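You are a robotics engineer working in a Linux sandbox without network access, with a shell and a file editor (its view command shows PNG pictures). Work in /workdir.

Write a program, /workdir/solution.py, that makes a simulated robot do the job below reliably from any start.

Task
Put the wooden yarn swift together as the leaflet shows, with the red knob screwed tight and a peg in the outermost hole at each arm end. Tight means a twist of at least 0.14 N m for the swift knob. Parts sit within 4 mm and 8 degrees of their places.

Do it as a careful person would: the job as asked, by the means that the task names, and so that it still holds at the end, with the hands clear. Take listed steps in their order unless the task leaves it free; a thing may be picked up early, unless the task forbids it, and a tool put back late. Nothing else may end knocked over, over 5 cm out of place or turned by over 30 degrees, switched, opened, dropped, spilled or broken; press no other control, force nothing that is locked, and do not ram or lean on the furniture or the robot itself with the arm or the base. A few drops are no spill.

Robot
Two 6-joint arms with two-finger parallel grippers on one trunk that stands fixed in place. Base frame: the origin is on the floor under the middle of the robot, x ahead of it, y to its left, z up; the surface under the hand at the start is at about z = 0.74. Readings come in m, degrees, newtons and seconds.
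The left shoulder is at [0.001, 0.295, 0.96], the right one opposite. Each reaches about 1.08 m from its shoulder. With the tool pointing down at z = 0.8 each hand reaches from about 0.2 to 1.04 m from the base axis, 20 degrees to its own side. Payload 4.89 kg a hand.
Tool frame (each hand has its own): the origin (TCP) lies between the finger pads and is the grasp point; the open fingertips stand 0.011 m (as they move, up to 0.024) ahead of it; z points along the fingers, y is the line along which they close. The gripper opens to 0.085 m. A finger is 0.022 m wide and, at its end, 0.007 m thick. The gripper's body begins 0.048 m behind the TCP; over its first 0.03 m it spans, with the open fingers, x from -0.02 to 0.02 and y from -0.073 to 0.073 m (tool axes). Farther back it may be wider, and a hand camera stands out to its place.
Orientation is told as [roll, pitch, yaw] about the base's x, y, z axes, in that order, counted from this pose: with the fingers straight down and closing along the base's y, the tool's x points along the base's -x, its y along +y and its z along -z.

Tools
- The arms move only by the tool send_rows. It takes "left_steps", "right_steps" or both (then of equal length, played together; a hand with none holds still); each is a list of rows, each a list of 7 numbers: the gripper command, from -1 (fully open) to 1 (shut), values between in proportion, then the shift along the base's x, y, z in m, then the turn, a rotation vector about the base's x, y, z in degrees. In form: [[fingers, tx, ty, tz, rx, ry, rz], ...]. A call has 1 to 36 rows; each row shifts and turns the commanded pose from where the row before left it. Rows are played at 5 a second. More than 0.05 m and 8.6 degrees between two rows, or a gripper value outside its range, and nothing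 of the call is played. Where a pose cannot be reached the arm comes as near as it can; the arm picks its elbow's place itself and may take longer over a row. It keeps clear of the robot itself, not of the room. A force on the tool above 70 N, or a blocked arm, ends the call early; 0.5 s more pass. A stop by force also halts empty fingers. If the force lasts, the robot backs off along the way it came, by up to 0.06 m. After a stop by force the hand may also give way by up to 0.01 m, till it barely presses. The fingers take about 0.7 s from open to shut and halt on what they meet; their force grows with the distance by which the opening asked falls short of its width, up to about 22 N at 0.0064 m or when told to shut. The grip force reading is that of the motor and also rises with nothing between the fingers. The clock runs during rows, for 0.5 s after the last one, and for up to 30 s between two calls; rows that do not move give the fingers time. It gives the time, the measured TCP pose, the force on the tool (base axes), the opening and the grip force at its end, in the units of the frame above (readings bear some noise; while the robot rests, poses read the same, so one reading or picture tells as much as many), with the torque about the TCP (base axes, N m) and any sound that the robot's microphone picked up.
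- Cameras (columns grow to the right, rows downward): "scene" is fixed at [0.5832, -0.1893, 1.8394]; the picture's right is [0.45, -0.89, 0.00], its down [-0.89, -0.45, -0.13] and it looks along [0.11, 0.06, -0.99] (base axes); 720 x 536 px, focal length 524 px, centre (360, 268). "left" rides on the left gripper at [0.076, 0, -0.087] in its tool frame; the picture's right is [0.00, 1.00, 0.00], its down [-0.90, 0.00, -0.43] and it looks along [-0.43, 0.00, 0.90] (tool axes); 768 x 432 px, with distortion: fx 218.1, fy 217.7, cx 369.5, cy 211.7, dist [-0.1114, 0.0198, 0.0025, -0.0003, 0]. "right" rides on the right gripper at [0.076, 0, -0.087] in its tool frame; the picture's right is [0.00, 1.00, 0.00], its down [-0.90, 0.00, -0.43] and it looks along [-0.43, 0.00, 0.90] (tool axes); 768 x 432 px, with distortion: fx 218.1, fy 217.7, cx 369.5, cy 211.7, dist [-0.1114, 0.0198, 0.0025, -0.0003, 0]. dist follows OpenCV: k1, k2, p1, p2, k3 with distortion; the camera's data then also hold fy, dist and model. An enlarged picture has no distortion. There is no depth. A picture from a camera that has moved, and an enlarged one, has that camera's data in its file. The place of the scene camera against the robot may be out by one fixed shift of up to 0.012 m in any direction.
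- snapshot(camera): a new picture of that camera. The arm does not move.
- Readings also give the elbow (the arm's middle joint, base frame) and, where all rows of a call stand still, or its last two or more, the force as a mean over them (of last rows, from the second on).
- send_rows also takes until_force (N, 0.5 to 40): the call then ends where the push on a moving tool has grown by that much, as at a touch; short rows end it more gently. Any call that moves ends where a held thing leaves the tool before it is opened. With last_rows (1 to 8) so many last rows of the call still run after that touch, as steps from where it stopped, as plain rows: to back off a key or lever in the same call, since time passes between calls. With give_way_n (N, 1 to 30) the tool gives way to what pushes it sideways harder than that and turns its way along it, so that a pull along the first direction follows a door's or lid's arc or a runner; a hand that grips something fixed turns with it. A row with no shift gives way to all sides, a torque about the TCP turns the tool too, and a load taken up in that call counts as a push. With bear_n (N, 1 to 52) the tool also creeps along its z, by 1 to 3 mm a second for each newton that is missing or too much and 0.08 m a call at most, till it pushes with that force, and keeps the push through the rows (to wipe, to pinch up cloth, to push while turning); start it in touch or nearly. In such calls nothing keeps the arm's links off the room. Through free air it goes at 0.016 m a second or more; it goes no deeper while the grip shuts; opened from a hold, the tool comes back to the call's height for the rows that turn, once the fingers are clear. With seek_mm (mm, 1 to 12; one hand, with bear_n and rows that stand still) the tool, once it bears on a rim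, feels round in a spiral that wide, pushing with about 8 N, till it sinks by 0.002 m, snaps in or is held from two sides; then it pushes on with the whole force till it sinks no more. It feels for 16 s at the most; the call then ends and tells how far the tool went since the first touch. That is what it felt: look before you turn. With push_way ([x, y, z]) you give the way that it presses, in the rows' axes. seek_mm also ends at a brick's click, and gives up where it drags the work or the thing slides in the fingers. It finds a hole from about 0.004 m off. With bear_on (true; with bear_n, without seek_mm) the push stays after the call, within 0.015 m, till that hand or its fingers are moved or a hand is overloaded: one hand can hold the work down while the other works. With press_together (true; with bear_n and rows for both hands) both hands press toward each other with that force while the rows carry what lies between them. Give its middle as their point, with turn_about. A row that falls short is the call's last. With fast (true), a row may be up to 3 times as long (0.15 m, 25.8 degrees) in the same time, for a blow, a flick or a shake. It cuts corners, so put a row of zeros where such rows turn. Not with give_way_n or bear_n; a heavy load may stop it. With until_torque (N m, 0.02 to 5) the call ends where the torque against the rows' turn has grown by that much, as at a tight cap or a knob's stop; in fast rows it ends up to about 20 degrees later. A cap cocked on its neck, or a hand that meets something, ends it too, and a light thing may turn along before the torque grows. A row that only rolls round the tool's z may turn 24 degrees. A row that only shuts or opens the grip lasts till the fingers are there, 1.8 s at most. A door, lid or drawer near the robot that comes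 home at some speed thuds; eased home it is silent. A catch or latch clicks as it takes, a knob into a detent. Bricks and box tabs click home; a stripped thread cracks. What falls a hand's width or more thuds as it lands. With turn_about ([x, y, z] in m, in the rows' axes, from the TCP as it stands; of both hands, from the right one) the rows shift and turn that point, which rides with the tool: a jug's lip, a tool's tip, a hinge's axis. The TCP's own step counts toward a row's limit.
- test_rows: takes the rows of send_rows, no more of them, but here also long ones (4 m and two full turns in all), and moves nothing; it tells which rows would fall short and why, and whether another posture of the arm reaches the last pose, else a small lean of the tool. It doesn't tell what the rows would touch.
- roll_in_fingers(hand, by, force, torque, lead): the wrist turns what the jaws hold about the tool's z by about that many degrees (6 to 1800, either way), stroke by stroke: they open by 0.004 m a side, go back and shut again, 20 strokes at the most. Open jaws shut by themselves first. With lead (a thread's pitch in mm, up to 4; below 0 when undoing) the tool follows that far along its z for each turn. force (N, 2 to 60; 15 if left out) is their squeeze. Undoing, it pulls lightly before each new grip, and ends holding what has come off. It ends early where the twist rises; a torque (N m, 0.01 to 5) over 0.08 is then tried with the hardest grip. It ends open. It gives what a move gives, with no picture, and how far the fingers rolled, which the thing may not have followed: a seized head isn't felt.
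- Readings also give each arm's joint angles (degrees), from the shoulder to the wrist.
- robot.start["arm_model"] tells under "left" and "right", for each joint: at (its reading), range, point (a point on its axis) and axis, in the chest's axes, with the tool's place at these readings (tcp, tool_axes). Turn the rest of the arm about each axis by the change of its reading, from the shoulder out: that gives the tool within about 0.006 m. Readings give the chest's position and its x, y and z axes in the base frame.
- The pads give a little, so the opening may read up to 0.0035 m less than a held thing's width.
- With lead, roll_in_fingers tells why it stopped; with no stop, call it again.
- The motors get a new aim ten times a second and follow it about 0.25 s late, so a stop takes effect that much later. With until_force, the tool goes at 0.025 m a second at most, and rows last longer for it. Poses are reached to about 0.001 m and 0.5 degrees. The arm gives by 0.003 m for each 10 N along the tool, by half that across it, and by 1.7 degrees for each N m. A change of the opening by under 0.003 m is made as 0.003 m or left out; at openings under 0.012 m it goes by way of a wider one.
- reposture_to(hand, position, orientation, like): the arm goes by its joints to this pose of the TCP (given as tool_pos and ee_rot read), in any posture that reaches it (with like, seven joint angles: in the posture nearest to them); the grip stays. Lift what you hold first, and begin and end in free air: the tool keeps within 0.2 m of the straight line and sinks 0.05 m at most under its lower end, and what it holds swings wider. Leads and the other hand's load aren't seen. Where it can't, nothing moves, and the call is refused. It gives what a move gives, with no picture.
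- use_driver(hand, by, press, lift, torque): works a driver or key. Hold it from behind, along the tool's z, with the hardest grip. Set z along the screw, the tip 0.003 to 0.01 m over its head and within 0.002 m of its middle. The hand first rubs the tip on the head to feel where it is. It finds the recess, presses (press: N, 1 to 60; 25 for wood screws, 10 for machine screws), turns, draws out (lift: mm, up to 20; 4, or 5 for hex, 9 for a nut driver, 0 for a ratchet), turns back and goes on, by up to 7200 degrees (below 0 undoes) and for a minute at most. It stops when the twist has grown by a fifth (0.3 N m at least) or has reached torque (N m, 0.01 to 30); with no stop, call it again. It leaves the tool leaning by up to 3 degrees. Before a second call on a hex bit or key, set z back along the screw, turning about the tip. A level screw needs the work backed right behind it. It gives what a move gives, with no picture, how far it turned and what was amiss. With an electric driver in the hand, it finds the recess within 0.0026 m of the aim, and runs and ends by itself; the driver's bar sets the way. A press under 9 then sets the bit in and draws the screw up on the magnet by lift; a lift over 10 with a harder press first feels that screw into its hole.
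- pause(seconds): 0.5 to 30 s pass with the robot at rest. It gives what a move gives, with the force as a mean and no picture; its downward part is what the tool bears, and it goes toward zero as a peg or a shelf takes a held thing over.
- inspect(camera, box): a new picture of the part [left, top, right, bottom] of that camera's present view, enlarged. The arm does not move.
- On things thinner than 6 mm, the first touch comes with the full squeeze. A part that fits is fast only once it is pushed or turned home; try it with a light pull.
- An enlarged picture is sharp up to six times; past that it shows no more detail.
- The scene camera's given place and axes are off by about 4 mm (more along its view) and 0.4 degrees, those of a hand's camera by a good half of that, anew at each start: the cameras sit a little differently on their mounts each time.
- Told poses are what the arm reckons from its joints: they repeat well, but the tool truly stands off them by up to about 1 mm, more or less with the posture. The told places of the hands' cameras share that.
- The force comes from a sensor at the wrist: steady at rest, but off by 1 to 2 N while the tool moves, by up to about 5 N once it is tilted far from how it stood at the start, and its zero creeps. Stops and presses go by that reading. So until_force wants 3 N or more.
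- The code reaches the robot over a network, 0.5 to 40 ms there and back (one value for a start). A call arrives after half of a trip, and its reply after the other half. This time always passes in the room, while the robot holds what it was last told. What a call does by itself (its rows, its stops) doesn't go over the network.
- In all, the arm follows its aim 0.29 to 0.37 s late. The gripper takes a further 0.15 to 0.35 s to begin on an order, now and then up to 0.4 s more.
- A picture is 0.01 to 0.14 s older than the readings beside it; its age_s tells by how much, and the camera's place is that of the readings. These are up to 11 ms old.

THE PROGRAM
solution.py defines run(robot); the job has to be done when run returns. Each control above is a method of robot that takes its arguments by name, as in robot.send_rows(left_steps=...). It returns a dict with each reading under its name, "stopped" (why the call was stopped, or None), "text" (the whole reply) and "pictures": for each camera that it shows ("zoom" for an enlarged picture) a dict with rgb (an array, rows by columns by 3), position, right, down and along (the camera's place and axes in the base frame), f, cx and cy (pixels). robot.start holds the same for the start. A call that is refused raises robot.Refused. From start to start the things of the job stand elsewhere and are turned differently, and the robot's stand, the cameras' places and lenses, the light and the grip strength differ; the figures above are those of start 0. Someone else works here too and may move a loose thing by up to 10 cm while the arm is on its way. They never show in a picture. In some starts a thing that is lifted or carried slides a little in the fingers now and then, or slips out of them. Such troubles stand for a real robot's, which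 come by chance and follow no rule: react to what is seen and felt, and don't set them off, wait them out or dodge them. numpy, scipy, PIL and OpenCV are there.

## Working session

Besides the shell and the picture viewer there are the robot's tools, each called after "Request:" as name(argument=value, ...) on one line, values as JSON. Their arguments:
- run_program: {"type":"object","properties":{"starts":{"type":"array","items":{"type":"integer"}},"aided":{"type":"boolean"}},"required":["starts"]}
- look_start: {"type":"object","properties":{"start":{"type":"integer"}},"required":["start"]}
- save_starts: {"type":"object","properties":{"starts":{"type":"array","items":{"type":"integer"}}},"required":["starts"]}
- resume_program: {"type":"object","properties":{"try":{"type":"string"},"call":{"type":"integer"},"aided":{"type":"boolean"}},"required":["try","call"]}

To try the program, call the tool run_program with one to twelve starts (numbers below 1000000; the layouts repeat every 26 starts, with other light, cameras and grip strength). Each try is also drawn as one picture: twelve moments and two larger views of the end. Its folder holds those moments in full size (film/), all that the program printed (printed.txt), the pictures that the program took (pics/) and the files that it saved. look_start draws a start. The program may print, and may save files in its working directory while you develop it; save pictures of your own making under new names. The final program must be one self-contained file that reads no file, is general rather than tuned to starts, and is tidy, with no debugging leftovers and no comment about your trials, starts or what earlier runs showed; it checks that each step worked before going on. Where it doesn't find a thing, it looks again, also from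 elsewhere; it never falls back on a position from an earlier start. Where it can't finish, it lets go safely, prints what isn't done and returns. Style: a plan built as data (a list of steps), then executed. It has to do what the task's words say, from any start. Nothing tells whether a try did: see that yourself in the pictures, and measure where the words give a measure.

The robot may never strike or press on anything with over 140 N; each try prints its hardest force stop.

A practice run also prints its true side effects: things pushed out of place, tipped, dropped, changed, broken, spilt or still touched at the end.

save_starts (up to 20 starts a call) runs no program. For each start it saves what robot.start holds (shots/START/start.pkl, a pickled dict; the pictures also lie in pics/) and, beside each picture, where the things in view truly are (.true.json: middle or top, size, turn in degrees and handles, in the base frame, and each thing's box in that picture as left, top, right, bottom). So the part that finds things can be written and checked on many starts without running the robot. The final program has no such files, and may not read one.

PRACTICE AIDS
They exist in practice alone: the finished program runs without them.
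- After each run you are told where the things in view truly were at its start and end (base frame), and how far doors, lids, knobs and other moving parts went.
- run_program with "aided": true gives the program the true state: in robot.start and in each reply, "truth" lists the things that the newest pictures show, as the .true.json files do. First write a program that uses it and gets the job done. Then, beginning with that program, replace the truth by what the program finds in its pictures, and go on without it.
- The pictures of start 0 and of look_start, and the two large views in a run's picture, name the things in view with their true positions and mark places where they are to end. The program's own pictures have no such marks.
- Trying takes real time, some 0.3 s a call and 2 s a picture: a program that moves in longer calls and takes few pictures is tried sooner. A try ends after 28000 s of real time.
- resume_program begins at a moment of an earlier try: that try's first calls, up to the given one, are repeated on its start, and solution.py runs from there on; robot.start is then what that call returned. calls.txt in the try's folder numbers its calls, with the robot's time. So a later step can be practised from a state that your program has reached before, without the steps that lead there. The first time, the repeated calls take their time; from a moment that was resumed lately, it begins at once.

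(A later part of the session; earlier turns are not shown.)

```bash
cd /workdir && cat src/g_looking.py src/i_plan.py
```

```text
# ---------------------------------------------------------------- moving about and looking

# Bars of one size: the one with its notch on top, and the one with its notch underneath.
LOOKALIKES = {shape: pair for pair in ((LOWER_ARM, UPPER_ARM), (PIN_FOOT, CROSS_FOOT)) for shape in pair}

# Where the hand cameras look the table over from: x, y for the left, y for the right, z, yaw for the left.
LOOKOUTS = [(0.63, 0.14, -0.40, 1.17, 0), (0.70, 0.24, -0.50, 1.13, -25), (0.66, 0.05, -0.31, 1.10, 20)]

# Views that show up a camera's mount: the tool's spin and lean, where in the picture the bar lies, and how far off.
CHECK_VIEWS = [(0, 0, 0, -0.3, 0.17), (-100, 0, 0.8, -0.6, 0.15), (0, -25, -0.8, 0, 0.2), (0, 25, -0.8, -0.6, 0.15),
               (100, 25, 0.8, -0.6, 0.15), (100, -25, 0.8, 0, 0.2)]

# Where in the picture a fallen thing lies in the views that are taken of it.
SEEK_VIEWS = [(0.55, 0.05), (0, -0.4), (-0.55, 0.05)]

# How far a travelling hand keeps off things.
BERTH = 14 * MM

PARKED = {"left": (0.50, 0.52, 1.05), "right": (0.50, -0.68, 1.05)}


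class Looker:
    """Moves the hands about over the bench and finds out where things are."""

    def __init__(self, robot):
        self.robot, self.bench = robot, Bench()
        self.hands = [Hand(robot, name) for name in ("left", "right")]
        self.berth = BERTH

    def room_on_way(self, hand, path):
        """How near the gripper and its load come to anything along a path."""
        rooms = [self.bench.room(hand, pose, max(hand.opening, hand.width), hand.held) for pose in path]
        if hand.held:
            rooms += [self.bench.room_for(hand.held, pose @ hand.hold) for pose in path]
        return min(rooms)

    def travel(self, hand, target):
        """Rise no higher than is needed to pass over things, cross, and come down to the target."""
        for other in self.hands:
            if other is not hand and apart(target, pose_of(PARKED[hand.name])) > 0:
                self.park(other)
        self.cross(hand, target)

    def cross(self, hand, target):
        for floor in min(hand.aim[2, 3], target[2, 3]) + np.arange(0, 0.25, 0.012):
            start, end = (raised(pose, max(0.0, floor - pose[2, 3])) for pose in (hand.aim, target))
            start, end = (hand.drawn_in(pose) for pose in (start, end))
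            if self.room_on_way(hand, [start, *hand.between(start, end, 12 * MM, 3)]) > self.berth:
                break
        hand.move(start, end, target, pace=(25 if hand.held else 45) * MM)

    def park(self, hand):
        place = tool_pose(PARKED[hand.name])
        if apart(hand.aim, place) > 0.02:
            self.cross(hand, place)

    def look_over(self, lookout):
        """Map the table from a pair of wide pictures."""
        x, *ys, z, yaw = lookout
        for hand, y, side in zip(self.hands, ys, (1, -1)):
            if (hand.aim[1, 3] - y) * side < -0.05:
                self.park(hand)
        for hand, y, side in zip(self.hands, ys, (1, -1)):
            tool = tool_pose((0, 0, 0), side * yaw, 10)
            hand.opening = WIDEST
            self.cross(hand, shifted(tool, np.array((x, y, z)) - (tool @ hand.camera)[:3, 3]))
        table = TableMap([hand.overview() for hand in self.hands])
        if self.bench.map:
            table.top = self.bench.map.top
        self.bench.map = table

    def verify(self, thing, guess):
        """Fit a thing to the wide pictures near a guess, and judge that by a close-up and against its lookalike."""
        shapes, others = LOOKALIKES.get(thing.shape, [thing.shape]), self.bench.near(guess, thing)
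        turn_reach = 0 if thing.shape.round else 4
        wide = {shape: locate(self.bench.map.views_of(guess), shape, guess, 14 * MM, turn_reach, 3, others) for shape in shapes}
        if wide[thing.shape].score < 0.2:
            return wide[thing.shape]
        hand = min(self.hands, key=lambda hand: apart(hand.pose, guess))
        view = hand.close_up(middle_of(thing.shape, wide[thing.shape].pose, 15 * MM))
        close = {shape: locate([view], shape, wide[shape].pose, 4 * MM, turn_reach / 4, 3, others) for shape in shapes}
        scores = {shape: min((wide[shape].score + 2 * fit.score) / 3, fit.score + 0.1) for shape, fit in close.items()}
        likeliest = max(shapes, key=lambda shape: scores[shape] + 0.3 * close[shape].marks.get("lip", 0.35))
        pose = close[thing.shape].pose
        return Fit(level(*pose[:2, 3], TABLE, yaw_of(pose)), scores[thing.shape] * (likeliest is thing.shape), {})

    def find(self, thing):
        """Look for a loose thing where it last was and then wherever its colour shows."""
        guesses = [] if thing.pose is None else [level(*thing.pose[:2, 3], TABLE, yaw_of(thing.pose))]
        guesses += self.bench.map.patches(thing.shape, 3, taken=self.bench.besides(thing))
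        best = Fit(None, 0.0, {})
        for guess in guesses:
            if thing.shape is RACK and guess[0, 0] < 0:
                guess = guess @ level(0, 0, 0, 180)
            best = max(best, self.verify(thing, guess), key=lambda fit: fit.score)
            if best.score > 0.62:
                break
        if best.score > 0.45:
            thing.pose = best.pose
        return best.score > 0.45

    def view_from(self, hand, point, spin, lean, *sight, distance):
        """The tool's pose with a point at some place in the camera's picture, so far off or as much more as is safe."""
        tool = tool_pose((0, 0, 0), hand.posture(tool_pose(point))[1] + spin, lean)
        tool = shifted(tool, point - apply(tool @ hand.camera, unit(np.array([*sight, 1])) * distance))
        while self.bench.room(hand, tool, WIDEST) < 20 * MM:
            tool = raised(tool, 15 * MM)
        return tool

    def seek_near(self, thing, guess):
        """Look from three sides at a place where a thing may lie any way round."""
        shape, reach = thing.shape, (90 if thing.shape.round else 45) * MM
        point = np.array([*apply(guess, shape.middle)[:2], TABLE + 30 * MM])
        hand = min(self.hands, key=lambda hand: overreach(hand, point, 0))
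        half = shape.size[:2] / 2 + reach
        corners = apply(level(*point, yaw_of(guess)), list(itertools.product(*zip(-half, half), (-0.03, 0.05))))
        views = []
        for sight in SEEK_VIEWS:
            self.travel(hand, hand.drawn_in(self.view_from(hand, point, 0, 0, *sight, distance=0.3)))
            views.append(hand.close_up(corners))
        return locate_fallen(views, shape, guess, reach, self.bench.besides(thing))

    def seek(self, thing):
        """Look for a fallen thing where its colour shows and where it last was, and then where it seemed likeliest."""
        shape, best = thing.shape, Fit(thing.pose, 0.0, {})
        size = shape.size[[2, 1]] if shape is PEG else shape.size[:2]
        patches = self.bench.map.patches(RACK if shape is WASHER else shape, 2, size, self.bench.besides(thing))
        guesses = sorted(patches + [thing.pose], key=lambda guess: apart(guess, thing.pose) + 0.12 * (guess is thing.pose))
        for guess in guesses + [None]:
            best = max(best, self.seek_near(thing, best.pose if guess is None else guess), key=lambda fit: fit.score)
            if best.score > 0.72:
                break
        if best.score > 0.55:
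            thing.pose, thing.racked = best.pose, thing.racked and np.linalg.norm((best.pose - thing.pose)[:3, 3]) < 4 * MM
        return best.score > 0.55

    def find_rack(self):
        """What stands in the rack goes along with it."""
        rack = self.bench.one(RACK)
        before = rack.pose
        if self.find(rack) and before is None:
            for shape, places in ((PEG, RACK_PEGS), (WASHER, RACK_WASHERS)):
                for thing, place in zip((thing for thing in self.bench.things if thing.shape is shape), places):
                    thing.pose, thing.racked = rack.pose @ place, True
        elif before is not None:
            self.bench.shift([thing for thing in self.bench.things if thing.racked], before, rack.pose)

    def fit_body(self, views, things, reach, turn_reach):
        """Fit some parts of the swift as one body. Returns whether they show."""
        base = self.bench.one(PIN_FOOT).pose
        body = group(base, [(thing.shape, thing.pose) for thing in things])
        fit = locate(views, body, base, reach, turn_reach, 1.0, self.bench.near(base, *things))
        if fit.score > 0.35:
            self.bench.shift(things, base, level(*fit.pose[:2, 3], TABLE, yaw_of(fit.pose)))
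        return fit.score > 0.35

    def fit_swift(self, views, reach, turn_reach):
        """Fit what has been put together; its arms can turn against its feet."""
        swift, rotor = self.bench.swift(), self.bench.rotor()
        found = self.fit_body(views, swift, reach, turn_reach)
        if found and rotor:
            for things in (rotor, [thing for thing in swift if thing not in rotor]):
                self.fit_body(views, things, MM, turn_reach + 8)
        return found

    def survey(self):
        """Find everything, from further lookouts if something does not show from the first. Returns what is missing."""
        bench = self.bench
        wanted = [thing for thing in bench.things if not thing.seated and thing.shape is not LEAFLET]
        for lookout in LOOKOUTS:
            self.look_over(lookout)
            if bench.one(LEAFLET).pose is None:
                bench.one(LEAFLET).pose = bench.map.find_leaflet(View(self.robot.start["pictures"]["scene"])).pose
            if bench.swift():
                views = bench.map.views_of(bench.one(PIN_FOOT).pose)
                self.fit_swift(views, 12 * MM, 4) or self.fit_swift(views, 0.11, 30)
            for thing in wanted:
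                if thing.shape is RACK:
                    self.find_rack()
                elif thing.pose is None:
                    self.find(thing)
                elif not thing.racked:
                    thing.doubted = thing.doubted or not thing.flat or not self.find(thing)
            for thing in wanted:
                thing.doubted = thing.doubted and not self.seek(thing)
            wanted = [thing for thing in wanted if not thing.known]
            if not wanted:
                break
        return wanted

    def check_camera(self, hand, thing):
        """Work out how a camera sits on its mount, and how high its arm takes the table to be, from views of a bar."""
        views = []
        for *way, distance in CHECK_VIEWS:
            tool = self.view_from(hand, apply(thing.pose, UP * thing.shape.height), *way, distance=distance)
            if np.isfinite(hand.strain(tool)):
                self.travel(hand, tool)
                views.append(hand.close_up(middle_of(thing.shape, thing.pose, 8 * MM)))
        mount, fits = calibrate(views, thing.shape, thing.pose, self.bench.near(thing.pose, thing))
        if sum(fit.score > 0.6 for fit in fits) < 4:
            raise Trouble(f"the {thing.name} did not show well enough to check the {hand.name} camera")
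        hand.correct(mount, UP * (TABLE - fits[0].pose[2, 3]))

    def check_cameras(self):
        bars = [self.bench.one(shape) for shape in (LOWER_ARM, UPPER_ARM, CROSS_FOOT)]
        for hand in self.hands:
            self.check_camera(hand, min(bars, key=lambda bar: abs(overreach(hand, bar.pose[:3, 3], 0.6))))

    def look_at(self, hand, thing, reach=12 * MM):
        """Find a thing in a close-up near its last known place. Returns whether it is there."""
        shape, pose = thing.shape, thing.pose
        view = hand.close_up(middle_of(shape, pose, reach))
        if thing.tumbled:
            pose = level(*apply(pose, shape.middle), yaw_of(pose))
            shape = group(pose, [(shape, thing.pose)])
        fit = locate([view], shape, pose, reach, 0 if shape.round else 3, 1.0, self.bench.near(pose, thing))
        if fit.score > 0.45:
            self.bench.shift([thing], pose, fit.pose)
        return fit.score > 0.45

    def measure_hold(self, hand):
        """See how the held thing sits between the pads: it can slide and tip there, but hardly twist."""
        thing = hand.held
        shape, guess = thing.shape, hand.pose @ hand.hold
        points = middle_of(shape, guess, 5 * MM) if shape is not PEG else apply(guess, PEG.hull()[:32] * (2, 2, 1.4) - UP * 0.01)
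        view = hand.close_up(points)
        guess, others = view.tool @ hand.hold, self.bench.near(guess, thing)
        spread = np.array([5, 0.5, 2.5, 0.8, 5, 0 if shape.round else 0.8])
        fit = refine([view], shape, guess, spread, 2.5 * MM, others)
        for sunk in np.array([0, 5, 10] if shape in (PEG, SPACER, KNOB) else [0]) * MM:
            if fit.score < 0.7:
                slid = search([view], shape, raised(guess, -sunk), (15 * MM, 1.5 * MM), 0, others)
                fit = max(fit, refine([view], shape, slid, spread, 3 * MM, others), key=lambda fit: fit.score)
        if abs((inverse(guess) @ fit.pose)[2, 3]) < 1.5 * MM:
            tipped = not shape.round or slant(inverse(guess) @ fit.pose) > 3
            fit = refine([view], shape, fit.pose, spread * (1, 1, 0, tipped, tipped, 1), 1.5 * MM, others, prior=guess)
        if fit.score > 0.4:
            hand.hold = inverse(view.tool) @ fit.pose
        thing.pose = hand.pose @ hand.hold
        return fit.score > 0.4


# ---------------------------------------------------------------- the plan

# A part's seat: the part that carries it, how far out on that, how it is turned against it, the height of its
# underside over the table, how far it travels from entering to sitting, and how deep its notch has to mesh.
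Seat = namedtuple("Seat", "shape on out yaw height entry notch")


def on_pin(shape, height, on=PIN_FOOT, yaw=0, notch=0):
    return Seat(shape, on, 0.0, yaw, height * MM, PIN.height - (height + notch) * MM, notch * MM)


OUTER_HOLES = [Seat(PEG, arm, out * MM, 0, 51 * MM, 16 * MM, 0.0) for arm in (LOWER_ARM, UPPER_ARM) for out in (190, -190)]

PLAN = [
    ("find the parts", Worker.find_parts),
    ("check the cameras", Worker.check_cameras),
    ("gather the parts", Worker.gather),
    ("make room", Worker.make_room),
    ("set out the foot with the pin", Worker.set_foot),
    ("lay the cross foot over it", Worker.put_on, on_pin(CROSS_FOOT, 0, yaw=90, notch=12)),
    ("put on the spacer", Worker.put_on, on_pin(SPACER, 24)),
    ("put on the first washer", Worker.put_on, on_pin(WASHER, 46)),
    ("put on the lower arm", Worker.put_on, on_pin(LOWER_ARM, 49, yaw=45)),
    ("lay the upper arm over it", Worker.put_on, on_pin(UPPER_ARM, 49, on=LOWER_ARM, yaw=90, notch=9)),
    ("put on the second washer", Worker.put_on, on_pin(WASHER, 67)),
    ("set the knob on the pin", Worker.start_knob, on_pin(KNOB, 70.5)),
    ("screw the knob tight", Worker.tighten, on_pin(KNOB, 70.5)),
    *((f"put in the {nth} peg", Worker.put_peg, OUTER_HOLES) for nth in ("first", "second", "third", "fourth")),
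]


def run(robot):
    worker = Worker(robot)
    for index, (_, action, *details) in enumerate(PLAN):
        try:
            worker.carry_out(action, details)
        except Stuck as reason:
            print(f"Giving up: {reason}. Not done: " + "; ".join(name for name, *_ in PLAN[index:]))
            break
    else:
        print("The swift is together.")
    worker.stand_down()
```

```bash
cd /workdir && sed -n 1,290p src/h_steps.py
```

```text
# ---------------------------------------------------------------- picking up and putting down

class Handler(Looker):
    """Moves loose things about on the table."""

    def __init__(self, robot):
        super().__init__(robot)
        self.site = None

    def stance_at(self, hand, thing, goal, hold):
        poses = twins(thing.shape, raised(goal, 5 * MM if thing.shape is WASHER else 0))
        lift = max(HOVER, TABLE + PIN.height + 15 * MM - goal[2, 3])
        return best_stance(self.bench, hand, thing, poses, inverse(hold), thing.shape.width_in(hold), lift)

    def choose_grip(self, things, goal, loose):
        """The hand, thing and grip with which picking up and, if there is a goal, putting there go most easily."""
        best, shape = (np.inf,), things[0].shape
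        for grip in sorted(grips_of(things[0], loose), key=lambda grip: grip.cost):
            for hand, thing in itertools.product(self.hands, things):
                if grip.cost >= best[0]:
                    break
                start = best_stance(self.bench, hand, thing, twins(shape, thing.pose), grip.tool, grip.width)
                cost = grip.cost + start.cost
                if cost < best[0] and goal is not None:
                    cost += self.stance_at(hand, thing, goal, inverse(grip.tool)).cost
                best = min(best, (cost, hand, thing, grip, start), key=lambda entry: entry[0])
        return best[1:]

    def approach(self, hand, thing, grip, stance, lift=HOVER):
        """Look at a thing from above it and line the fingers up. Returns the pose that they have to sink to."""
        twin = inverse(thing.pose) @ stance.pose
        hand.opening = max(stance.opening, thing.shape.size[1] + 30 * MM)
        self.travel(hand, raised(stance.pose @ grip.tool, lift))
        if not self.look_at(hand, thing):
            raise thing.doubt("is not where it was")
        thing.pose = raised(thing.pose, (stance.pose - thing.pose)[2, 3]) @ twin
        hand.opening = stance.opening
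        hand.settle(raised(thing.pose @ grip.tool, lift - 10 * MM), play=0.6 * MM)
        return thing.pose @ grip.tool

    def grasp(self, hand, thing, grip, stance):
        """Close the fingers on a thing. For a washer that lies about, their tips first feel for what it lies on."""
        tool = self.approach(hand, thing, grip, stance)
        if hand.sink(tool[2, 3], 3.5 * MM, 5) and (hand.pose - tool)[2, 3] > 2 * MM:
            raise thing.doubt("has something beside it that the fingers met")
        if thing.shape is WASHER and not thing.racked and not thing.tumbled:
            hand.opening = grip.width + 6 * MM
            hand.play([hand.aim])
            hand.sink(tool[2, 3] - 3 * MM, 0.6 * MM, 3)
        hand.set_opening(0.0)
        if abs(hand.width - grip.width) > 3 * MM:
            hand.set_opening(stance.opening)
            raise thing.doubt("did not come between the fingers as it should")
        hand.held, hand.hold = thing, inverse(raised(tool, (hand.pose - tool)[2, 3])) @ thing.pose

    def take(self, hand, thing, grip, stance):
        """Grip a thing and lift it clear."""
        self.grasp(hand, thing, grip, stance)
        thing.taken_from, thing.racked = [thing.pose] * bool(thing.flat or thing.racked), False
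        hand.move(raised(hand.aim, (30 if thing.shape is PEG else 15) * MM), pace=8 * MM)

    def let_go(self, hand, opening):
        """Open the fingers and rise clear of what they held."""
        thing, hand.held = hand.held, None
        thing.pose = hand.pose @ hand.hold
        hand.set_opening(opening)
        hand.move(raised(hand.aim, HOVER), pace=10 * MM)

    def lower(self, hand, tool, entry, notch):
        """Feel the held thing down toward a tool pose, going on after a mere catch. Returns how far above that it rests."""
        for height, pace in ((entry - 5 * MM, 1.2 * MM), (notch + 4 * MM, 3 * MM), (-3 * MM, 1.2 * MM)):
            while (before := (hand.pose - tool)[2, 3]) > height and hand.sink(tool[2, 3] + height, pace):
                left = (hand.pose - tool)[2, 3]
                if not 2 * MM < left < min(before - MM, entry - 3 * MM):
                    return left
        return (hand.pose - tool)[2, 3]

    def put_down(self, hand, spots):
        """Put the held thing on the first of some spots that the hand can manage, or on the next if it meets something."""
        thing = hand.held
        stances = (self.stance_at(hand, thing, spot, hand.hold) for spot in spots)
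        stance = None
        for stance in itertools.islice((stance for stance in stances if stance.pose is not None), 2):
            self.travel(hand, raised(stance.pose, 35 * MM) @ inverse(hand.hold))
            self.measure_hold(hand)
            tool = stance.pose @ inverse(hand.hold)
            hand.move(raised(tool, 35 * MM))
            if self.lower(hand, tool, 45 * MM, 4 * MM) < 8 * MM:
                break
        if stance is None:
            raise Trouble(f"the {thing.name} cannot be put down")
        self.let_go(hand, stance.opening)
        thing.pose = stance.pose
        if not self.look_at(hand, thing):
            raise thing.doubt("does not lie as it should")

    def hand_over(self, giver, quarters):
        """Pass the held bar to the other hand, which takes it as if it lay rolled by so many quarter turns."""
        bar, tool = giver.held, inverse(giver.hold)
        taker = next(hand for hand in self.hands if hand is not giver)
        grip = min(rolled_grips(bar.shape, quarters), key=lambda grip: grip.tool[0, 3] * tool[0, 3])
        pose = meeting_pose(bar.shape, {giver: tool, taker: grip.tool})
        self.travel(giver, pose @ tool)
        taker.opening = WIDEST
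        self.cross(taker, pose @ grip.tool @ DRAWN_BACK)
        taker.move(pose @ grip.tool, pace=8 * MM)
        taker.set_opening(0.0)
        taken = abs(taker.width - grip.width) < 3 * MM
        if taken:
            giver.held, taker.held, taker.hold = None, bar, inverse(grip.tool)
        free = giver if taken else taker
        free.set_opening(WIDEST)
        free.move(free.aim @ DRAWN_BACK, pace=10 * MM)
        self.park(free)
        if not taken:
            raise Trouble(f"the {taker.name} hand did not get hold of the {bar.name}")
        return taker

    def roll_upright(self, bar):
        """Pick up a bar that lies on its side or back and bring it the right way up. Returns the hand that has it."""
        way, quarters = self.choose_grip([bar], None, loose=True), quarters_of(bar.pose)
        if not way:
            raise Trouble(f"the {bar.name} cannot be gripped where it lies")
        self.take(*way)
        hand = way[0]
        while quarters:
            quarters -= np.sign(quarters)
            hand = self.hand_over(hand, quarters)
        return hand

    def lay(self, thing, spots):
        """Move a thing to the first of some spots on the table that can be managed."""
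        if not thing.shape.round and self.is_far(thing):
            self.slide_near(thing)
        for spot in spots:
            way = self.choose_grip([thing], spot, loose=True)
            if way:
                self.take(*way)
                return self.put_down(way[0], [spot])
        raise Trouble(f"there is no way to move the {thing.name}")

    def spots_for(self, thing, hands):
        """Poses for a thing out of the way on the table: standing, and lying on its side or back."""
        shape = thing.shape
        spots = free_spots(self.bench, hands, thing, outline_at(self.site, thing)) or free_spots(self.bench, hands, thing, [])
        if shape.round:
            ways = [(shape.size[0], turn(UP * yaw) @ turn((0, 90, 0))) for yaw in range(0, 360, 30) if shape is not WASHER]
        else:
            ways = [(shape.size[2 - quarters % 2], turn((90 * quarters, 0, 0))) for quarters in (1, 2, 3)]
        return spots, [spot @ shape.posed(UP * height / 2, rotation) for spot in spots for height, rotation in ways]

    def lay_aside(self, thing, goal=None):
        """Set a thing up out of the way. If it has tumbled too awkwardly for that, lay it so that it can go on from there."""
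        if thing.tumbled and not thing.shape.round:
            hand = self.roll_upright(thing)
            return self.put_down(hand, self.spots_for(thing, [hand])[0])
        spots, lying = self.spots_for(thing, self.hands)
        handy = (spot for spot in lying * bool(thing.tumbled)
                 if self.choose_grip([Thing(thing.name, thing.shape, spot)], spots[0] if goal is None else goal, loose=True))
        self.lay(thing, itertools.chain(spots * (thing.shape is not PEG), handy))

    def choose_slide(self, thing):
        """A shift that brings a far thing near, what is in its way, and the hand and press that can do it."""
        ways = [(hand, press, best_stance(self.bench, hand, thing, twins(thing.shape, thing.pose), press.tool,
                                          press.width, 25 * MM))
                for hand, press in itertools.product(self.hands, presses_on(thing.shape))]
        ways = sorted((way for way in ways if way[2].pose is not None), key=lambda way: way[1].cost + way[2].cost)
        for (shift, blockers), (hand, press, stance) in itertools.product(slides_of(self.bench, self.hands, thing), ways):
            path = [shifted(stance.pose, shift * share) @ press.tool for share in np.linspace(1, 0, 12)]
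            if all(np.isfinite(hand.strain(pose)) and self.bench.room(hand, pose, press.width, thing, *blockers) > 6 * MM
                   for pose in path):
                return shift, blockers, hand, press, stance._replace(opening=press.width)
        raise Trouble(f"the {thing.name} lies out of reach")

    def is_far(self, thing):
        """Whether a thing lies too far off to be gripped well."""
        if min(overreach(hand, thing.pose[:3, 3], 0.9) for hand in self.hands) < 0:
            return False
        way = self.choose_grip([thing], None, loose=True)
        return not way or way[2].cost + way[3].cost > 3

    def slide_near(self, thing):
        """Slide a bar nearer with the fingertips on top of it."""
        shift, blockers, hand, press, stance = self.choose_slide(thing)
        lane = [(thing.shape, shifted(thing.pose, shift * share)) for share in np.linspace(0, 1, 8)]
        for blocker in blockers:
            self.lay(blocker, free_spots(self.bench, self.hands, blocker, lane))
        height = self.approach(hand, thing, press, stance, 25 * MM)[2, 3]
        if not hand.sink(height - 6 * MM, 1.5 * MM) or hand.pose[2, 3] > height + 6 * MM:
            raise Trouble(f"the fingertips missed the {thing.name}")
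        hand.press([hand.aim] * 8, 9)
        hand.press(hand.between(hand.aim, shifted(hand.aim, shift), 7 * MM), 9)
        thing.pose, hand.opening = shifted(thing.pose, shift), WIDEST
        hand.move(raised(hand.aim, HOVER), pace=10 * MM)
        if not self.look_at(hand, thing, 20 * MM):
            raise Trouble(f"the {thing.name} did not slide along")


# ---------------------------------------------------------------- building

TIGHT = 0.14
TRIES = 5


class Worker(Handler):
    """Puts the parts on the swift."""

    def place_of(self, seat):
        """Where a part belongs, by what has been put together so far."""
        carrier = self.bench.one(seat.on).pose
        return level(*apply(carrier, (seat.out, 0, 0))[:2], TABLE + seat.height, yaw_of(carrier) + seat.yaw)

    def stands_in(self, thing):
        """Whether a part has entered the seat that it was taken to."""
        if thing.seat is None or thing.seated:
            return False
        place = self.place_of(thing.seat)
        square = thing.shape.round or abs(wrap(yaw_of(thing.pose) - yaw_of(place), 180)) < 5
        return square and apart(thing.pose, place) < 7 * MM and slant(thing.pose) < 8 \
            and (thing.pose - place)[2, 3] < thing.seat.entry - 2 * MM

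    def take_for(self, seat):
        """Pick up a part for a seat, a stray one first. One that cannot be gripped suitably is first laid better."""
        things = [thing for thing in self.bench.things if thing.shape is seat.shape and not thing.seated]
        things = [thing for thing in things if not thing.racked][:1] or things
        way = self.choose_grip(things, self.place_of(seat), loose=False)
        if not way:
            things = things[:1]
            self.lay_aside(things[0], self.place_of(seat))
            way = self.choose_grip(things, self.place_of(seat), loose=False)
        if not way:
            raise Trouble(f"the {things[0].name} cannot be gripped where it lies")
        way[1].seat = seat
        self.take(*way)
        return way[0]

    def way_to(self, thing):
        """How to grip a part that stands on the swift."""
        way = self.choose_grip([thing], None, loose=False)
        if not way:
            raise thing.doubt("cannot be gripped where it stands")
        return way

    def look_past_load(self, hand, tool, target):
        """Go near a tool pose, to where the camera sees a target point past the held thing."""
        marks = target + np.vstack([ring(9 * MM)[0][::4] * 9 * MM, UP * -8 * MM])
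        ahead = along(bearing(-tool[:3, 0]))
        for forward, sideways in ((0, 0), (45, 0), (0, 45), (0, -45), (45, 45), (45, -45), (25, 0), (-30, 55), (-30, -55)):
            pose = shifted(tool, (ahead * forward + np.cross(UP, ahead) * sideways) * MM)
            eye = (pose @ hand.camera)[:3, 3]
            hidden = gripper_shape(hand.width).hides(pose, marks, eye) | hand.held.shape.hides(pose @ hand.hold, marks, eye)
            if not hidden.any() and np.isfinite(hand.strain(pose)) and self.room_on_way(hand, [pose]) > 8 * MM:
                return self.travel(hand, pose)
        self.travel(hand, tool)

    def sight_hole(self, hand, seat):
        """Fit the end of an arm, which may sag or rise, to a close-up. Returns the picture and the place of the hole."""
        arm, mouth = self.bench.one(seat.on), raised(self.place_of(seat), seat.entry)
        view = hand.close_up(middle_of(WASHER, mouth, 30 * MM))
        end, best = arm.pose @ level(seat.out, 0, 0), Fit(None, 0.0, {})
        for tilt in (0, 1.2, -1.2, 2.4, -2.4):
            guess = nudge(arm.pose, (0, 0, 0, 0, tilt, 0)) @ level(seat.out, 0, 0)
            fit = locate([view], group(end, [(arm.shape, arm.pose)]), guess, 14 * MM, 4, 2 if tilt else 0.5,
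                         self.bench.near(mouth, arm))
            best = max(best, fit, key=lambda fit: fit.score)
            if best.score > 0.85:
                break
        if best.score < 0.4:
            raise Trouble("the end of the arm is not where it was")
        self.bench.shift(self.bench.rotor(), end, level(*best.pose[:2, 3], end[2, 3], yaw_of(best.pose)))
        return view, best.pose[:3, 3] + UP * (TABLE + seat.height - end[2, 3])

    def sight_pin(self, hand, seat):
        """Fit the swift and then its pin to a close-up. Returns the picture and the place of the pin."""
        foot = self.bench.one(PIN_FOOT)
        top = max(thing.pose[2, 3] + thing.shape.height for thing in self.bench.swift())
        view = hand.close_up(np.vstack([middle_of(SPACER, level(*foot.pose[:2, 3], top - SPACER.height), 20 * MM),
                                        apply(foot.pose, PIN.hull()[-8:] * (4, 4, 1))]))
        if not self.fit_swift([view], 8 * MM, 3):
            raise Trouble("the swift is not where it was")
        fit = refine([view], PIN, foot.pose, (1, 1, 0.3, 0, 0, 0), 1.2 * MM, self.bench.near(foot.pose, foot))
        return view, (*(fit.pose if fit.score > 0.4 else foot.pose)[:2, 3], TABLE + seat.height)

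    def sight_seat(self, hand, seat):
        """A close-up of a seat, and where exactly a part has to sit by that picture."""
        view, place = (self.sight_hole if seat.out else self.sight_pin)(hand, seat)
        return view, level(*place, yaw_of(self.place_of(seat)))
```

```bash
cd /workdir && sed -n 290,540p src/h_steps.py; cat scratch/hook.py; cat scratch/ed.py
```

```text
    def line_up(self, hand, seat):
        """Bring the held part just over its seat. Returns the tool's pose with the part seated, and the stance."""
        thing, goal = hand.held, self.place_of(seat)
        stance = self.stance_at(hand, thing, goal, hand.hold)
        if stance.pose is None:
            raise Trouble(f"the {thing.name} sits badly in the fingers")
        yaw, clear = yaw_of(stance.pose), seat.entry + seat.notch + (22 if thing.shape is PEG else 14) * MM
        mouth = goal[:3, 3] + UP * (seat.entry + seat.notch)
        self.look_past_load(hand, raised(level(*goal[:3, 3], yaw), clear) @ inverse(hand.hold), mouth)
        self.measure_hold(hand)
        _, seen = self.sight_seat(hand, seat)
        yaw += 0 if thing.shape.round else wrap(yaw_of(seen) - yaw, 180)
        tool = level(*seen[:3, 3], yaw) @ inverse(hand.hold)
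        hand.move(raised(tool, clear), pace=10 * MM)
        hand.settle(raised(tool, seat.entry + 4 * MM), apply(hand.hold, UP * seat.notch))
        return tool, stance

    def fit_on(self, hand, seat):
        """Lower the held part into its seat, feeling for the hole if need be. Returns as line_up does."""
        for _ in range(3):
            tool, stance = self.line_up(hand, seat)
            left = self.lower(hand, tool, seat.entry, seat.notch)
            for _ in range(2):
                if 5.5 * MM < left < seat.entry + 4 * MM:
                    hand.press([hand.aim] * 3, 5, seek_mm=4)
                    left = self.lower(hand, tool, seat.entry, seat.notch)
            if left < 5.5 * MM:
                return tool, stance
            hand.move(raised(hand.aim, seat.entry + 14 * MM - left), pace=6 * MM)
        raise Trouble(f"the {hand.held.name} does not go into its place")

    def confirm(self, hand, thing, proud=4.5 * MM):
        """Check with a close-up that a part sits in its seat, and no more than so proud of it."""
        seat = thing.seat
        thing.pose, trouble = raised(thing.pose, TABLE + seat.height - thing.pose[2, 3]), thing.doubt("is not in its place")
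        view, place = self.sight_seat(hand, seat)
        place = place @ level(0, 0, 0, 180 * (abs(wrap(yaw_of(thing.pose) - yaw_of(place))) > 90))
        spread = (0.4, 0.4, 5, 3, 3, 0) if thing.shape is PEG else (0.5, 0.5, 5, 0, 0, 0 if thing.shape.round else 3)
        sag = TABLE + seat.height - place[2, 3]
        others = [(shape, raised(pose, -sag)) for shape, pose in self.bench.near(place, thing)]
        fit = max((refine([view], thing.shape, raised(place, lift), spread, 3 * MM, others, place)
                   for lift in (0, 5 * MM, 10 * MM)), key=lambda fit: fit.score)
        if fit.score < 0.45 or (fit.pose - place)[2, 3] > proud:
            raise trouble
        thing.settle_at(level(*place[:2, 3], TABLE + seat.height, yaw_of(fit.pose)))

    def twist_in(self, hand, seat):
        """Work a peg into its tight hole by twisting it to and fro: a push hard enough by itself would tip the swift.

        The arm sags under the push, so the peg is leant outward to suit. Returns whether it went all the way in.
        """
        peg = hand.aim @ hand.hold
        outward = along(bearing((peg - self.bench.one(PIN_FOOT).pose)[:3, 3]))
        leant = pose_of(peg[:3, 3], turn(np.cross(UP, outward) * 3) @ peg[:3, :3]) @ inverse(hand.hold)
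        hand.press(hand.between(hand.aim, leant, MM, 0.5), 6)
        for _ in range(8):
            before = hand.pose[2, 3]
            strokes = [hand.aim @ hand.hold @ level(0, 0, 0, yaw) @ inverse(hand.hold)
                       for yaw in (5, 10, 15, 10, 5, 0, -5, -10, -15, -10, -5, 0) * 3]
            hand.press([pose if hand.posture(pose)[0] < 0.996 and self.bench.room(hand, pose, hand.width, hand.held) > 3 * MM
                        else hand.aim for pose in strokes], 6)
            if before - hand.pose[2, 3] < 0.5 * MM:
                break
        return (hand.pose @ hand.hold)[2, 3] < TABLE + seat.height - 4 * MM

    def free_hands(self):
        """Draw the hands out of the work and put what they hold back where it came from, or else aside."""
        for hand in self.hands:
            thing = hand.held
            if thing:
                hand.move(raised(hand.aim, max(0.0, TABLE + PIN.height + 15 * MM - (hand.aim @ hand.hold)[2, 3])), pace=6 * MM)
                home, thing.taken_from = thing.taken_from, []
                standing, lying = self.spots_for(thing, [hand])
                self.put_down(hand, home + (lying + standing if thing.shape is PEG else standing + lying))
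            else:
                hand.set_opening(max(hand.opening, hand.width + 10 * MM))
            hand.move(raised(hand.aim, max(0.0, TABLE + 0.2 - hand.aim[2, 3])), pace=20 * MM)

    def is_astray(self, thing):
        """Whether a loose part lies badly or in the way. Pegs and washers are picked up from wherever they lie."""
        if not thing.known or thing.seated or thing.shape in (RACK, LEAFLET, PEG, WASHER):
            return False
        if not thing.flat:
            return not (thing.shape is KNOB and self.stands_in(thing))
        points = apply(thing.pose, thing.shape.hull())
        return any(footprint_gap(*bar, points).min() < 10 * MM for bar in outline_at(self.site, thing))

    def recover(self):
        """After some trouble: free the hands, see where everything is now, and put right what lies astray."""
        self.free_hands()
        for _ in range(5):
            missing = self.survey()
            if self.bench.swift():
                self.site = self.bench.one(PIN_FOOT).pose
            for thing in filter(self.stands_in, self.bench.things):
                place = self.place_of(thing.seat)
                if thing.known and thing.shape is not PEG and (thing.pose - place)[2, 3] < 4 * MM:
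                    thing.settle_at(level(*place[:3, 3], yaw_of(thing.pose)))
            astray = list(filter(self.is_astray, self.bench.things))
            if not astray:
                break
            self.lay_aside(max(astray, key=lambda thing: apply(thing.pose, thing.shape.middle)[2]))
        if missing or astray:
            raise Trouble(f"the {(missing + astray)[0].name} is lost or lies badly")

    def carry_out(self, action, details):
        """Do one step of the plan; after trouble, recover and try again, giving things a wider berth."""
        for attempt in range(TRIES):
            self.berth = min(BERTH + attempt * 10 * MM, 45 * MM)
            try:
                if attempt:
                    self.recover()
                return action(self, *details)
            except (Trouble, self.robot.Refused) as trouble:
                print(f"Trouble: {trouble}")
        raise Stuck("one step kept going wrong")

    def stand_down(self):
        """Put down whatever is held and take the hands clear."""
        for _ in range(TRIES):
            try:
                self.free_hands()
                for hand in self.hands:
                    self.park(hand)
                return
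            except (Trouble, self.robot.Refused) as trouble:
                print(f"Trouble: {trouble}")

    # ------------------------------------------------------------ the kinds of step

    def find_parts(self):
        missing = self.survey()
        if missing:
            raise Stuck(f"the {missing[0].name} is nowhere to be seen")

    def gather(self):
        """Bring the bars that lie too far off within reach."""
        for bar in map(self.bench.one, YAWS):
            if self.is_far(bar):
                self.slide_near(bar)

    def make_room(self):
        """Choose where to build, move aside what lies there, and fetch small parts from where they would be cut off."""
        for site, blockers in choose_site(self.bench, self.hands):
            if all(free_spots(self.bench, self.hands, thing, outline_at(site, thing)) for thing in blockers):
                self.site = site
                for thing in sorted(blockers, key=lambda thing: thing.shape.round):
                    self.lay_aside(thing)
                for thing in filter(self.is_far, map(self.bench.one, (SPACER, KNOB))):
                    self.lay_aside(thing)
                return
        raise Stuck("there is no room to build the swift")

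    def set_foot(self):
        foot = self.bench.one(PIN_FOOT)
        if apart(foot.pose, self.site) > 5 * MM or abs(wrap(yaw_of(foot.pose) - yaw_of(self.site), 180)) > 3:
            self.lay(foot, [self.site])
        foot.seated = True

    def is_filled(self, seat):
        return any(thing.seat == seat for thing in self.bench.swift())

    def put_on(self, seat):
        if not self.is_filled(seat):
            hand = self.take_for(seat)
            thing = hand.held
            _, stance = self.fit_on(hand, seat)
            self.let_go(hand, stance.opening)
            self.confirm(hand, thing)

    def start_knob(self, seat):
        """Set the knob on the pin and give it half a turn under a light push, so that its thread takes."""
        knob = self.bench.one(KNOB)
        if self.is_filled(seat):
            return
        if self.stands_in(knob):
            hand, _, _, stance = way = self.way_to(knob)
            self.grasp(*way)
        else:
            hand = self.take_for(seat)
            tool, stance = self.line_up(hand, seat)
            hand.sink(tool[2, 3], 1.2 * MM)
            if (hand.pose - tool)[2, 3] > seat.entry - 2.5 * MM:
                hand.press([hand.aim] * 3, 4, seek_mm=4)
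            if not 4 * MM < (hand.pose - tool)[2, 3] < seat.entry - 2.5 * MM:
                raise Trouble("the knob does not go on the pin")
        angle = min(180, hand.posture(hand.aim)[2] + 160)
        hand.press(hand.swing((hand.pose @ hand.hold)[:3, 3], angle, 8), 3)
        self.let_go(hand, stance.opening)
        knob.settle_at(level(*knob.pose[:3, 3]))

    def wrench(self, hand):
        """Grip the knob hard and turn it on by small steps. Returns the greatest twist that was felt."""
        slack, twists = hand.twist, []
        hand.set_opening(0.0)
        while len(twists) < 8 and sum(twist > TIGHT * 1.3 for twist in twists) < 2:
            hand.press([hand.aim] * 2 + hand.swing(hand.aim[:3, 3], 4, 1), 2.5)
            twists.append(hand.twist - slack)
        hand.set_opening(50 * MM)
        return sorted(twists)[-2]

    def tighten(self, seat):
        """Run the knob down its thread, twist it tight and check that it has come all the way down."""
        self.start_knob(seat)
        hand, knob, _, _ = way = self.way_to(self.bench.one(KNOB))
        tool = self.approach(*way)
        hand.sink(tool[2, 3], 3.5 * MM, 5)
        for _ in range(6):
            resists = hand.roll(1080)
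            hand.move(raised(tool, (hand.pose - tool)[2, 3]))
            if resists and self.wrench(hand) > TIGHT * 1.1:
                hand.move(raised(tool, HOVER), pace=10 * MM)
                return self.confirm(hand, knob, 3 * MM)
        raise knob.doubt("does not get tight")

    def leave_peg(self, hand, tool, stance, proud):
        """Bring the arm level again by its peg, let go and check the peg."""
        peg = hand.held
        hand.move(tool, pace=3 * MM)
        self.let_go(hand, stance.opening)
        self.confirm(hand, peg, proud)

    def put_peg(self, seats):
        """Fill a hole: one where a peg stands half in, the one across from a lone peg, or else the farthest."""
        for peg in filter(self.stands_in, self.bench.things):
            hand, _, _, stance = way = self.way_to(peg)
            self.grasp(*way)
            self.twist_in(hand, peg.seat)
            tool = level(*peg.pose[:2, 3], TABLE + peg.seat.height, yaw_of(peg.pose)) @ inverse(hand.hold)
            return self.leave_peg(hand, tool, stance, 4 * MM)
        free = [seat for seat in seats if not self.is_filled(seat)]
        seat = max(free, key=lambda seat: self.place_of(seat)[0, 3] - sum(other.on is seat.on for other in free))
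        hand = self.take_for(seat)
        for _ in range(3):
            tool, stance = self.line_up(hand, seat)
            hand.sink(tool[2, 3] - 5 * MM, 1.2 * MM, 3)
            if self.twist_in(hand, seat):
                return self.leave_peg(hand, tool, stance, 2.8 * MM)
            hand.move(raised(tool, seat.entry + 14 * MM), pace=4 * MM)
        raise Trouble("the peg does not go into its hole")


# ======== DEV HOOK ========
import pickle, time, os, sys
np.set_printoptions(precision=1, suppress=True, linewidth=200)
_LOG = open('log.txt', 'w')
def log(*a, out=False):
    print(*a, file=_LOG, flush=True)
    if out: print(*a)
def _ps(p): return f"{p[:3,3]*1000} yaw {yaw_of(p):.1f} sl {min(slant(p),180-slant(p)):.1f}"
_NAMES = {v: k for k, v in list(globals().items()) if isinstance(v, Shape)}
_SEEN = set()
class _Proxy:
    def __init__(s, r): s.r = r; s.n = 0; s.pics = 0; s.start = r.start; s.Refused = r.Refused; s.t = 0; s.drop = None; s.step = 0
    def __getattr__(s, name):
        f = getattr(s.r, name)
        def call(**k):
            s.n += 1; rep = f(**k); s.t = rep.get('t', s.t)
            for p in rep.get('pictures', {}).values(): p['no'] = s.n
            h = k.get('hand') or k.get('camera') or ('left' if 'left_steps' in k else 'right')
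            if name in ('inspect', 'snapshot'): log(f'#{s.n} {name} {h} {k.get("box","")}')
            elif h + '_tool_pos' in rep:
                rows = k.get(h + '_steps', []); o = {a: b for a, b in k.items() if not a.endswith('_steps')}
                log(f'#{s.n} t{s.t} {name[:4]} {h[0]} {len(rows)}r d{np.sum(rows,0)[1:4]*1000 if rows else ""} {o or ""} -> {np.array(rep[h+"_tool_pos"])*1000} {rep[h+"_ee_rot"]} w{rep[h+"_width"]*1000:.1f} F{rep[h+"_force"]} T{rep[h+"_torque"]} {rep["stopped"] or ""} {rep.get("sound","")} e{rep[h+"_joint angles"][3]}')
                txt = ' | '.join(l for l in rep['text'].split('\n') if l.strip() and 'joints allow' not in l and not l.startswith(('left_', 'right_', 'chest', 't:')))
                if txt not in _SEEN and not rep['stopped'] or name != 'send_rows' or any(k in txt.lower() for k in ('sound', 'heard', 'short', 'reach')): log('   TEXT', txt)
                _SEEN.add(txt)
            return rep
        def dropping(**k):
            key = s.drop and s.drop['hand'].name + '_steps'
            if not s.drop or key not in k: return call(**k)
            if not s.drop['hand'].held: s.drop = None; return call(**k)
            if s.drop['skip'] > 0: s.drop['skip'] -= 1; return call(**k)
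            d, s.drop = s.drop, None
            rows = k[key]; n = int(d['share'] * len(rows)); g = 1 - 2 * (d['hand'].width + 0.016) / 0.085
            log(f"   INJECT drop of {d['hand'].held.name} at row {n} of {len(rows)}", out=True)
            call(**{key: (rows[:n] + [[g, *r[1:]] for r in rows[n:n + 4]] + [[g, 0, 0, 0, 0, 0, 0]] * 3)[:36]}, **{a: b for a, b in k.items() if a == 'until_force'})
            call(**{key: [[g, 0, 0, 0, 0, 0, 0]]})
            rep = call(**{key: [[1, 0, 0, 0, 0, 0, 0]]}); rep['stopped'] = 'injected'
            return rep
        return dropping if name == 'send_rows' else call
_vi = View.__init__
def _vinit(self, picture, *a, **k):
    _vi(self, picture, *a, **k); self.no = picture.get('no', 0)
    self.meta = {k: v for k, v in picture.items() if k != 'rgb'}; self.meta['sum'] = int(np.asarray(picture['rgb']).astype(np.int64).sum())
_gs = gripper_shape
def gripper_shape(w):
    s = _gs(w); s.w = w; return s
def _enc(sh): return _NAMES.get(sh) or (('grip', sh.w) if hasattr(sh, 'w') else [(_enc(m.shape), m.pose) for m in sh.pieces])
_REC = open('fits.pkl', 'wb')
View.__init__ = _vinit
_count = [0]
def _draw(view, shape, pose, others, name):
    im = view.rgb.astype(np.uint8).copy()
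    e, px, n = view.edges(shape, pose, others)
    for p, q, k in zip(px, n, e.kinds):
        cv2.line(im, tuple(((p + q * 1.5) * 16).astype(int)), tuple(((p + q * 5) * 16).astype(int)), [(255,255,0),(0,255,0),(0,255,255),(255,0,255),(0,128,255)][k], 1, cv2.LINE_AA, 4)
    cv2.imwrite(name, im[..., ::-1], [cv2.IMWRITE_JPEG_QUALITY, 85])
_refine = refine
def refine(views, shape, guess, spread, play=2 * MM, others=(), prior=None):
    fit = _refine(views, shape, guess, spread, play, others, prior)
    if sys._getframe(1).f_code.co_name == 'polished': return fit
    nm = _NAMES.get(shape, 'GROUP'); _count[0] += 1
    fr = sys._getframe(1); loc = fr.f_locals if fr.f_code.co_name == 'locate' else None
    pickle.dump(dict(n=_count[0], caller=(fr.f_back if loc else fr).f_code.co_name, views=[(v.meta, v.pose, [(_enc(a), b) for a, b in v.blockers]) for v in views], shape=_enc(shape), guess=guess, spread=spread, play=play,
        others=[(_enc(a), b) for a, b in others], prior=prior, fit=tuple(fit), locate={k: loc[k] for k in ('guess', 'reach', 'turn_reach', 'height')} if loc else None), _REC); _REC.flush()
    log(f'   fit{_count[0]} {nm} #{views[0].no} {_ps(fit.pose)} d{(fit.pose-guess)[:3,3]*1000} score {fit.score:.2f} ' + ' '.join(f'{k}:{v:.2f}' for k, v in sorted(fit.marks.items())))
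    if views[0].distortion is None and shape is not LEAFLET: _draw(views[0], shape, fit.pose, others, f'f{_count[0]:03d}_{nm}.jpg')
    return fit
_lf = locate_fallen; _SEEKS = open('seeks.pkl', 'wb')
def locate_fallen(views, shape, guess, reach, others):
    t = time.process_time(); fit = _lf(views, shape, guess, reach, others); _count[0] += 1; nm = _NAMES[shape]
    pickle.dump(dict(n=_count[0], views=[(v.meta, v.pose, [(_enc(a), b) for a, b in v.blockers]) for v in views], shape=nm, guess=guess, reach=reach, others=[(_enc(a), b) for a, b in others], fit=tuple(fit)), _SEEKS); _SEEKS.flush()
    log(f'   SEEK{_count[0]} {nm} guess {guess[:2,3]*1000} -> ' + (f'{_ps(fit.pose)} tilt {slant(fit.pose):.0f} score {fit.score:.2f}' if fit.pose is not None else 'none'), f'{time.process_time()-t:.0f}s', out=True)
    for i, v in enumerate(views): _draw(v, shape, guess if fit.pose is None else fit.pose, others, f's{_count[0]:03d}_{i}_{nm}.jpg')
    return fit
_cal = calibrate
def calibrate(views, shape, guess, others):
    m, fits = _cal(views, shape, guess, others)
    log('   CALIB', m[:3,3]*1000, np.round(turn_between(np.eye(3), m[:3,:3]), 2).tolist(), 'bar', _ps(fits[0].pose), [round(f.score, 2) for f in fits])
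    return m, fits
def _wrap(cls, name, show):
    f = getattr(cls, name)
    def g(self, *a, **k):
        t = time.time(); r = f(self, *a, **k); show(self, a, r, time.time() - t); return r
    setattr(cls, name, g)
_wrap(Handler, 'choose_grip', lambda s, a, r, t: log(f'   GRIP {t:.1f}s', (r[0].name, r[1].name, 'cost', round(r[2].cost, 1), round(r[3].cost, 1), 'open', round(r[3].opening*1000), _ps(r[3].pose @ r[2].tool)) if r else None))
_wrap(Handler, 'lower', lambda s, a, r, t: log(f'   LOWER left {r*1000:.1f} of {a[2]*1000:.0f}', out=False))
_wrap(Looker, 'measure_hold', lambda s, a, r, t: log('   HOLD', r, a[0].hold[:3,3]*1000, turn_between(DOWN, a[0].hold[:3,:3])))
_SEATS = [p[2] for p in PLAN if len(p) > 2 and isinstance(p[2], Seat)] + OUTER_HOLES
def _save(w, name):
    r = w.robot; views = w.bench.map.views if w.bench.map else []
    st = dict(step=r.step, top=w.bench.map.top if w.bench.map else None, site=w.site, call=r.n,
              things=[{k: _SEATS.index(v) if k == 'seat' and v else v for k, v in t.__dict__.items() if k != 'shape'} for t in w.bench.things],
              hands=[dict(aim=h.aim, opening=h.opening, mount=h.mount, offset=h.offset, camera=h.camera, hold=h.hold, held=w.bench.things.index(h.held) if h.held else None) for h in w.hands])
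    pickle.dump(st, open(name, 'wb'))
def _load(robot, run_dir, k):
    st = pickle.load(open(f'{run_dir}/state{k}.pkl', 'rb')); s0 = pickle.load(open(f'{run_dir}/start.pkl', 'rb'))
    now = robot.start; robot.start = s0; w = Worker(robot); robot.n = st['call']
    pickle.dump(s0, open('start.pkl', 'wb'))
    w.site = st['site']
    w.bench.map = TableMap.__new__(TableMap); w.bench.map.top = st['top']; w.bench.map.views = []
    for t, d in zip(w.bench.things, st['things']):
        t.__dict__.update(d); t.seat = None if t.seat is None else _SEATS[t.seat]
        if not isinstance(t.taken_from, list): t.taken_from = []
    robot.step = st.get('step', k) if isinstance(k, str) else k
    for h, d in zip(w.hands, st['hands']):
        h.__dict__.update(d); h.held = None if d['held'] is None else w.bench.things[d['held']]; h.pose = h.aim; h.width = h.opening
        if h.name + '_tool_pos' in now: h.read(now)
    return w
_print = print
def print(*a, **k):
    if a and isinstance(a[0], str) and a[0].startswith('Trouble') and 'file' not in k: _print(*a, file=_LOG, flush=True)
    _print(*a, **k)
_rec = Worker.recover
def _recover(self):
    _save(self, f'staterec{self.robot.n}.pkl'); log(f'== RECOVER call {self.robot.n} t {self.robot.t}', out=True); _rec(self)
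Worker.recover = _recover
_wrap(Worker, 'twist_in', lambda s, a, r, t: log(f'   TWIST {r} left {((a[0].pose @ a[0].hold)[2,3]-0.791)*1000:.1f}', out=not r))
_wrap(Worker, 'wrench', lambda s, a, r, t: log(f'   WRENCH {r:.2f}', out=True))
_wrap(Looker, 'verify', lambda s, a, r, t: log(f'   VERIFY {a[0].name} {r.score:.2f}'))
RESUME = None; _DONE = []
def run(robot):
    import traceback
    robot = _Proxy(robot); t0 = time.time()
    if RESUME: w = _load(robot, *RESUME)
    else:
        pickle.dump(dict(robot.start), open('start.pkl', 'wb')); w = Worker(robot)
    try:
        for k, (name, action, *details) in enumerate(PLAN):
            if k < robot.step: continue
            robot.step = k
            if RESUME and isinstance(RESUME[1], str) and not _DONE:
                def action(w, *d, inner=action):
                    if not _DONE: _DONE.append(1); w.recover()
                    return inner(w, *d)
            if 'before' in globals() and before(w, k) == 'stop': break
            _save(w, f'state{k}.pkl'); log(f'== {k} {name} (call {robot.n}, t {robot.t}, real {time.time()-t0:.0f})')
            w.carry_out(action, details)
        _save(w, f'state{len(PLAN)}.pkl'); log(f'== end {len(PLAN)} (call {robot.n}, t {robot.t}, real {time.time()-t0:.0f})', out=True)
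        if 'extra' in globals(): extra(w)
        else: w.stand_down()
    except Exception:
        log(traceback.format_exc()); log(f'FAILED in step {k} call {robot.n}:', traceback.format_exc().strip().split('\n')[-1], out=True)
        w.stand_down()
def sub(f,*pairs):
    s=open('/workdir/src/'+f).read()
    for a,b in pairs:
        assert a in s,(f,a)
        s=s.replace(a,b)
    open('/workdir/src/'+f,'w').write(s)
def cut(f,start,end,new):
    s=open('/workdir/src/'+f).read()
    a=s.index(start); b=s.index(end,a+1) if end else len(s)
    open('/workdir/src/'+f,'w').write(s[:a]+new+s[b:])
```

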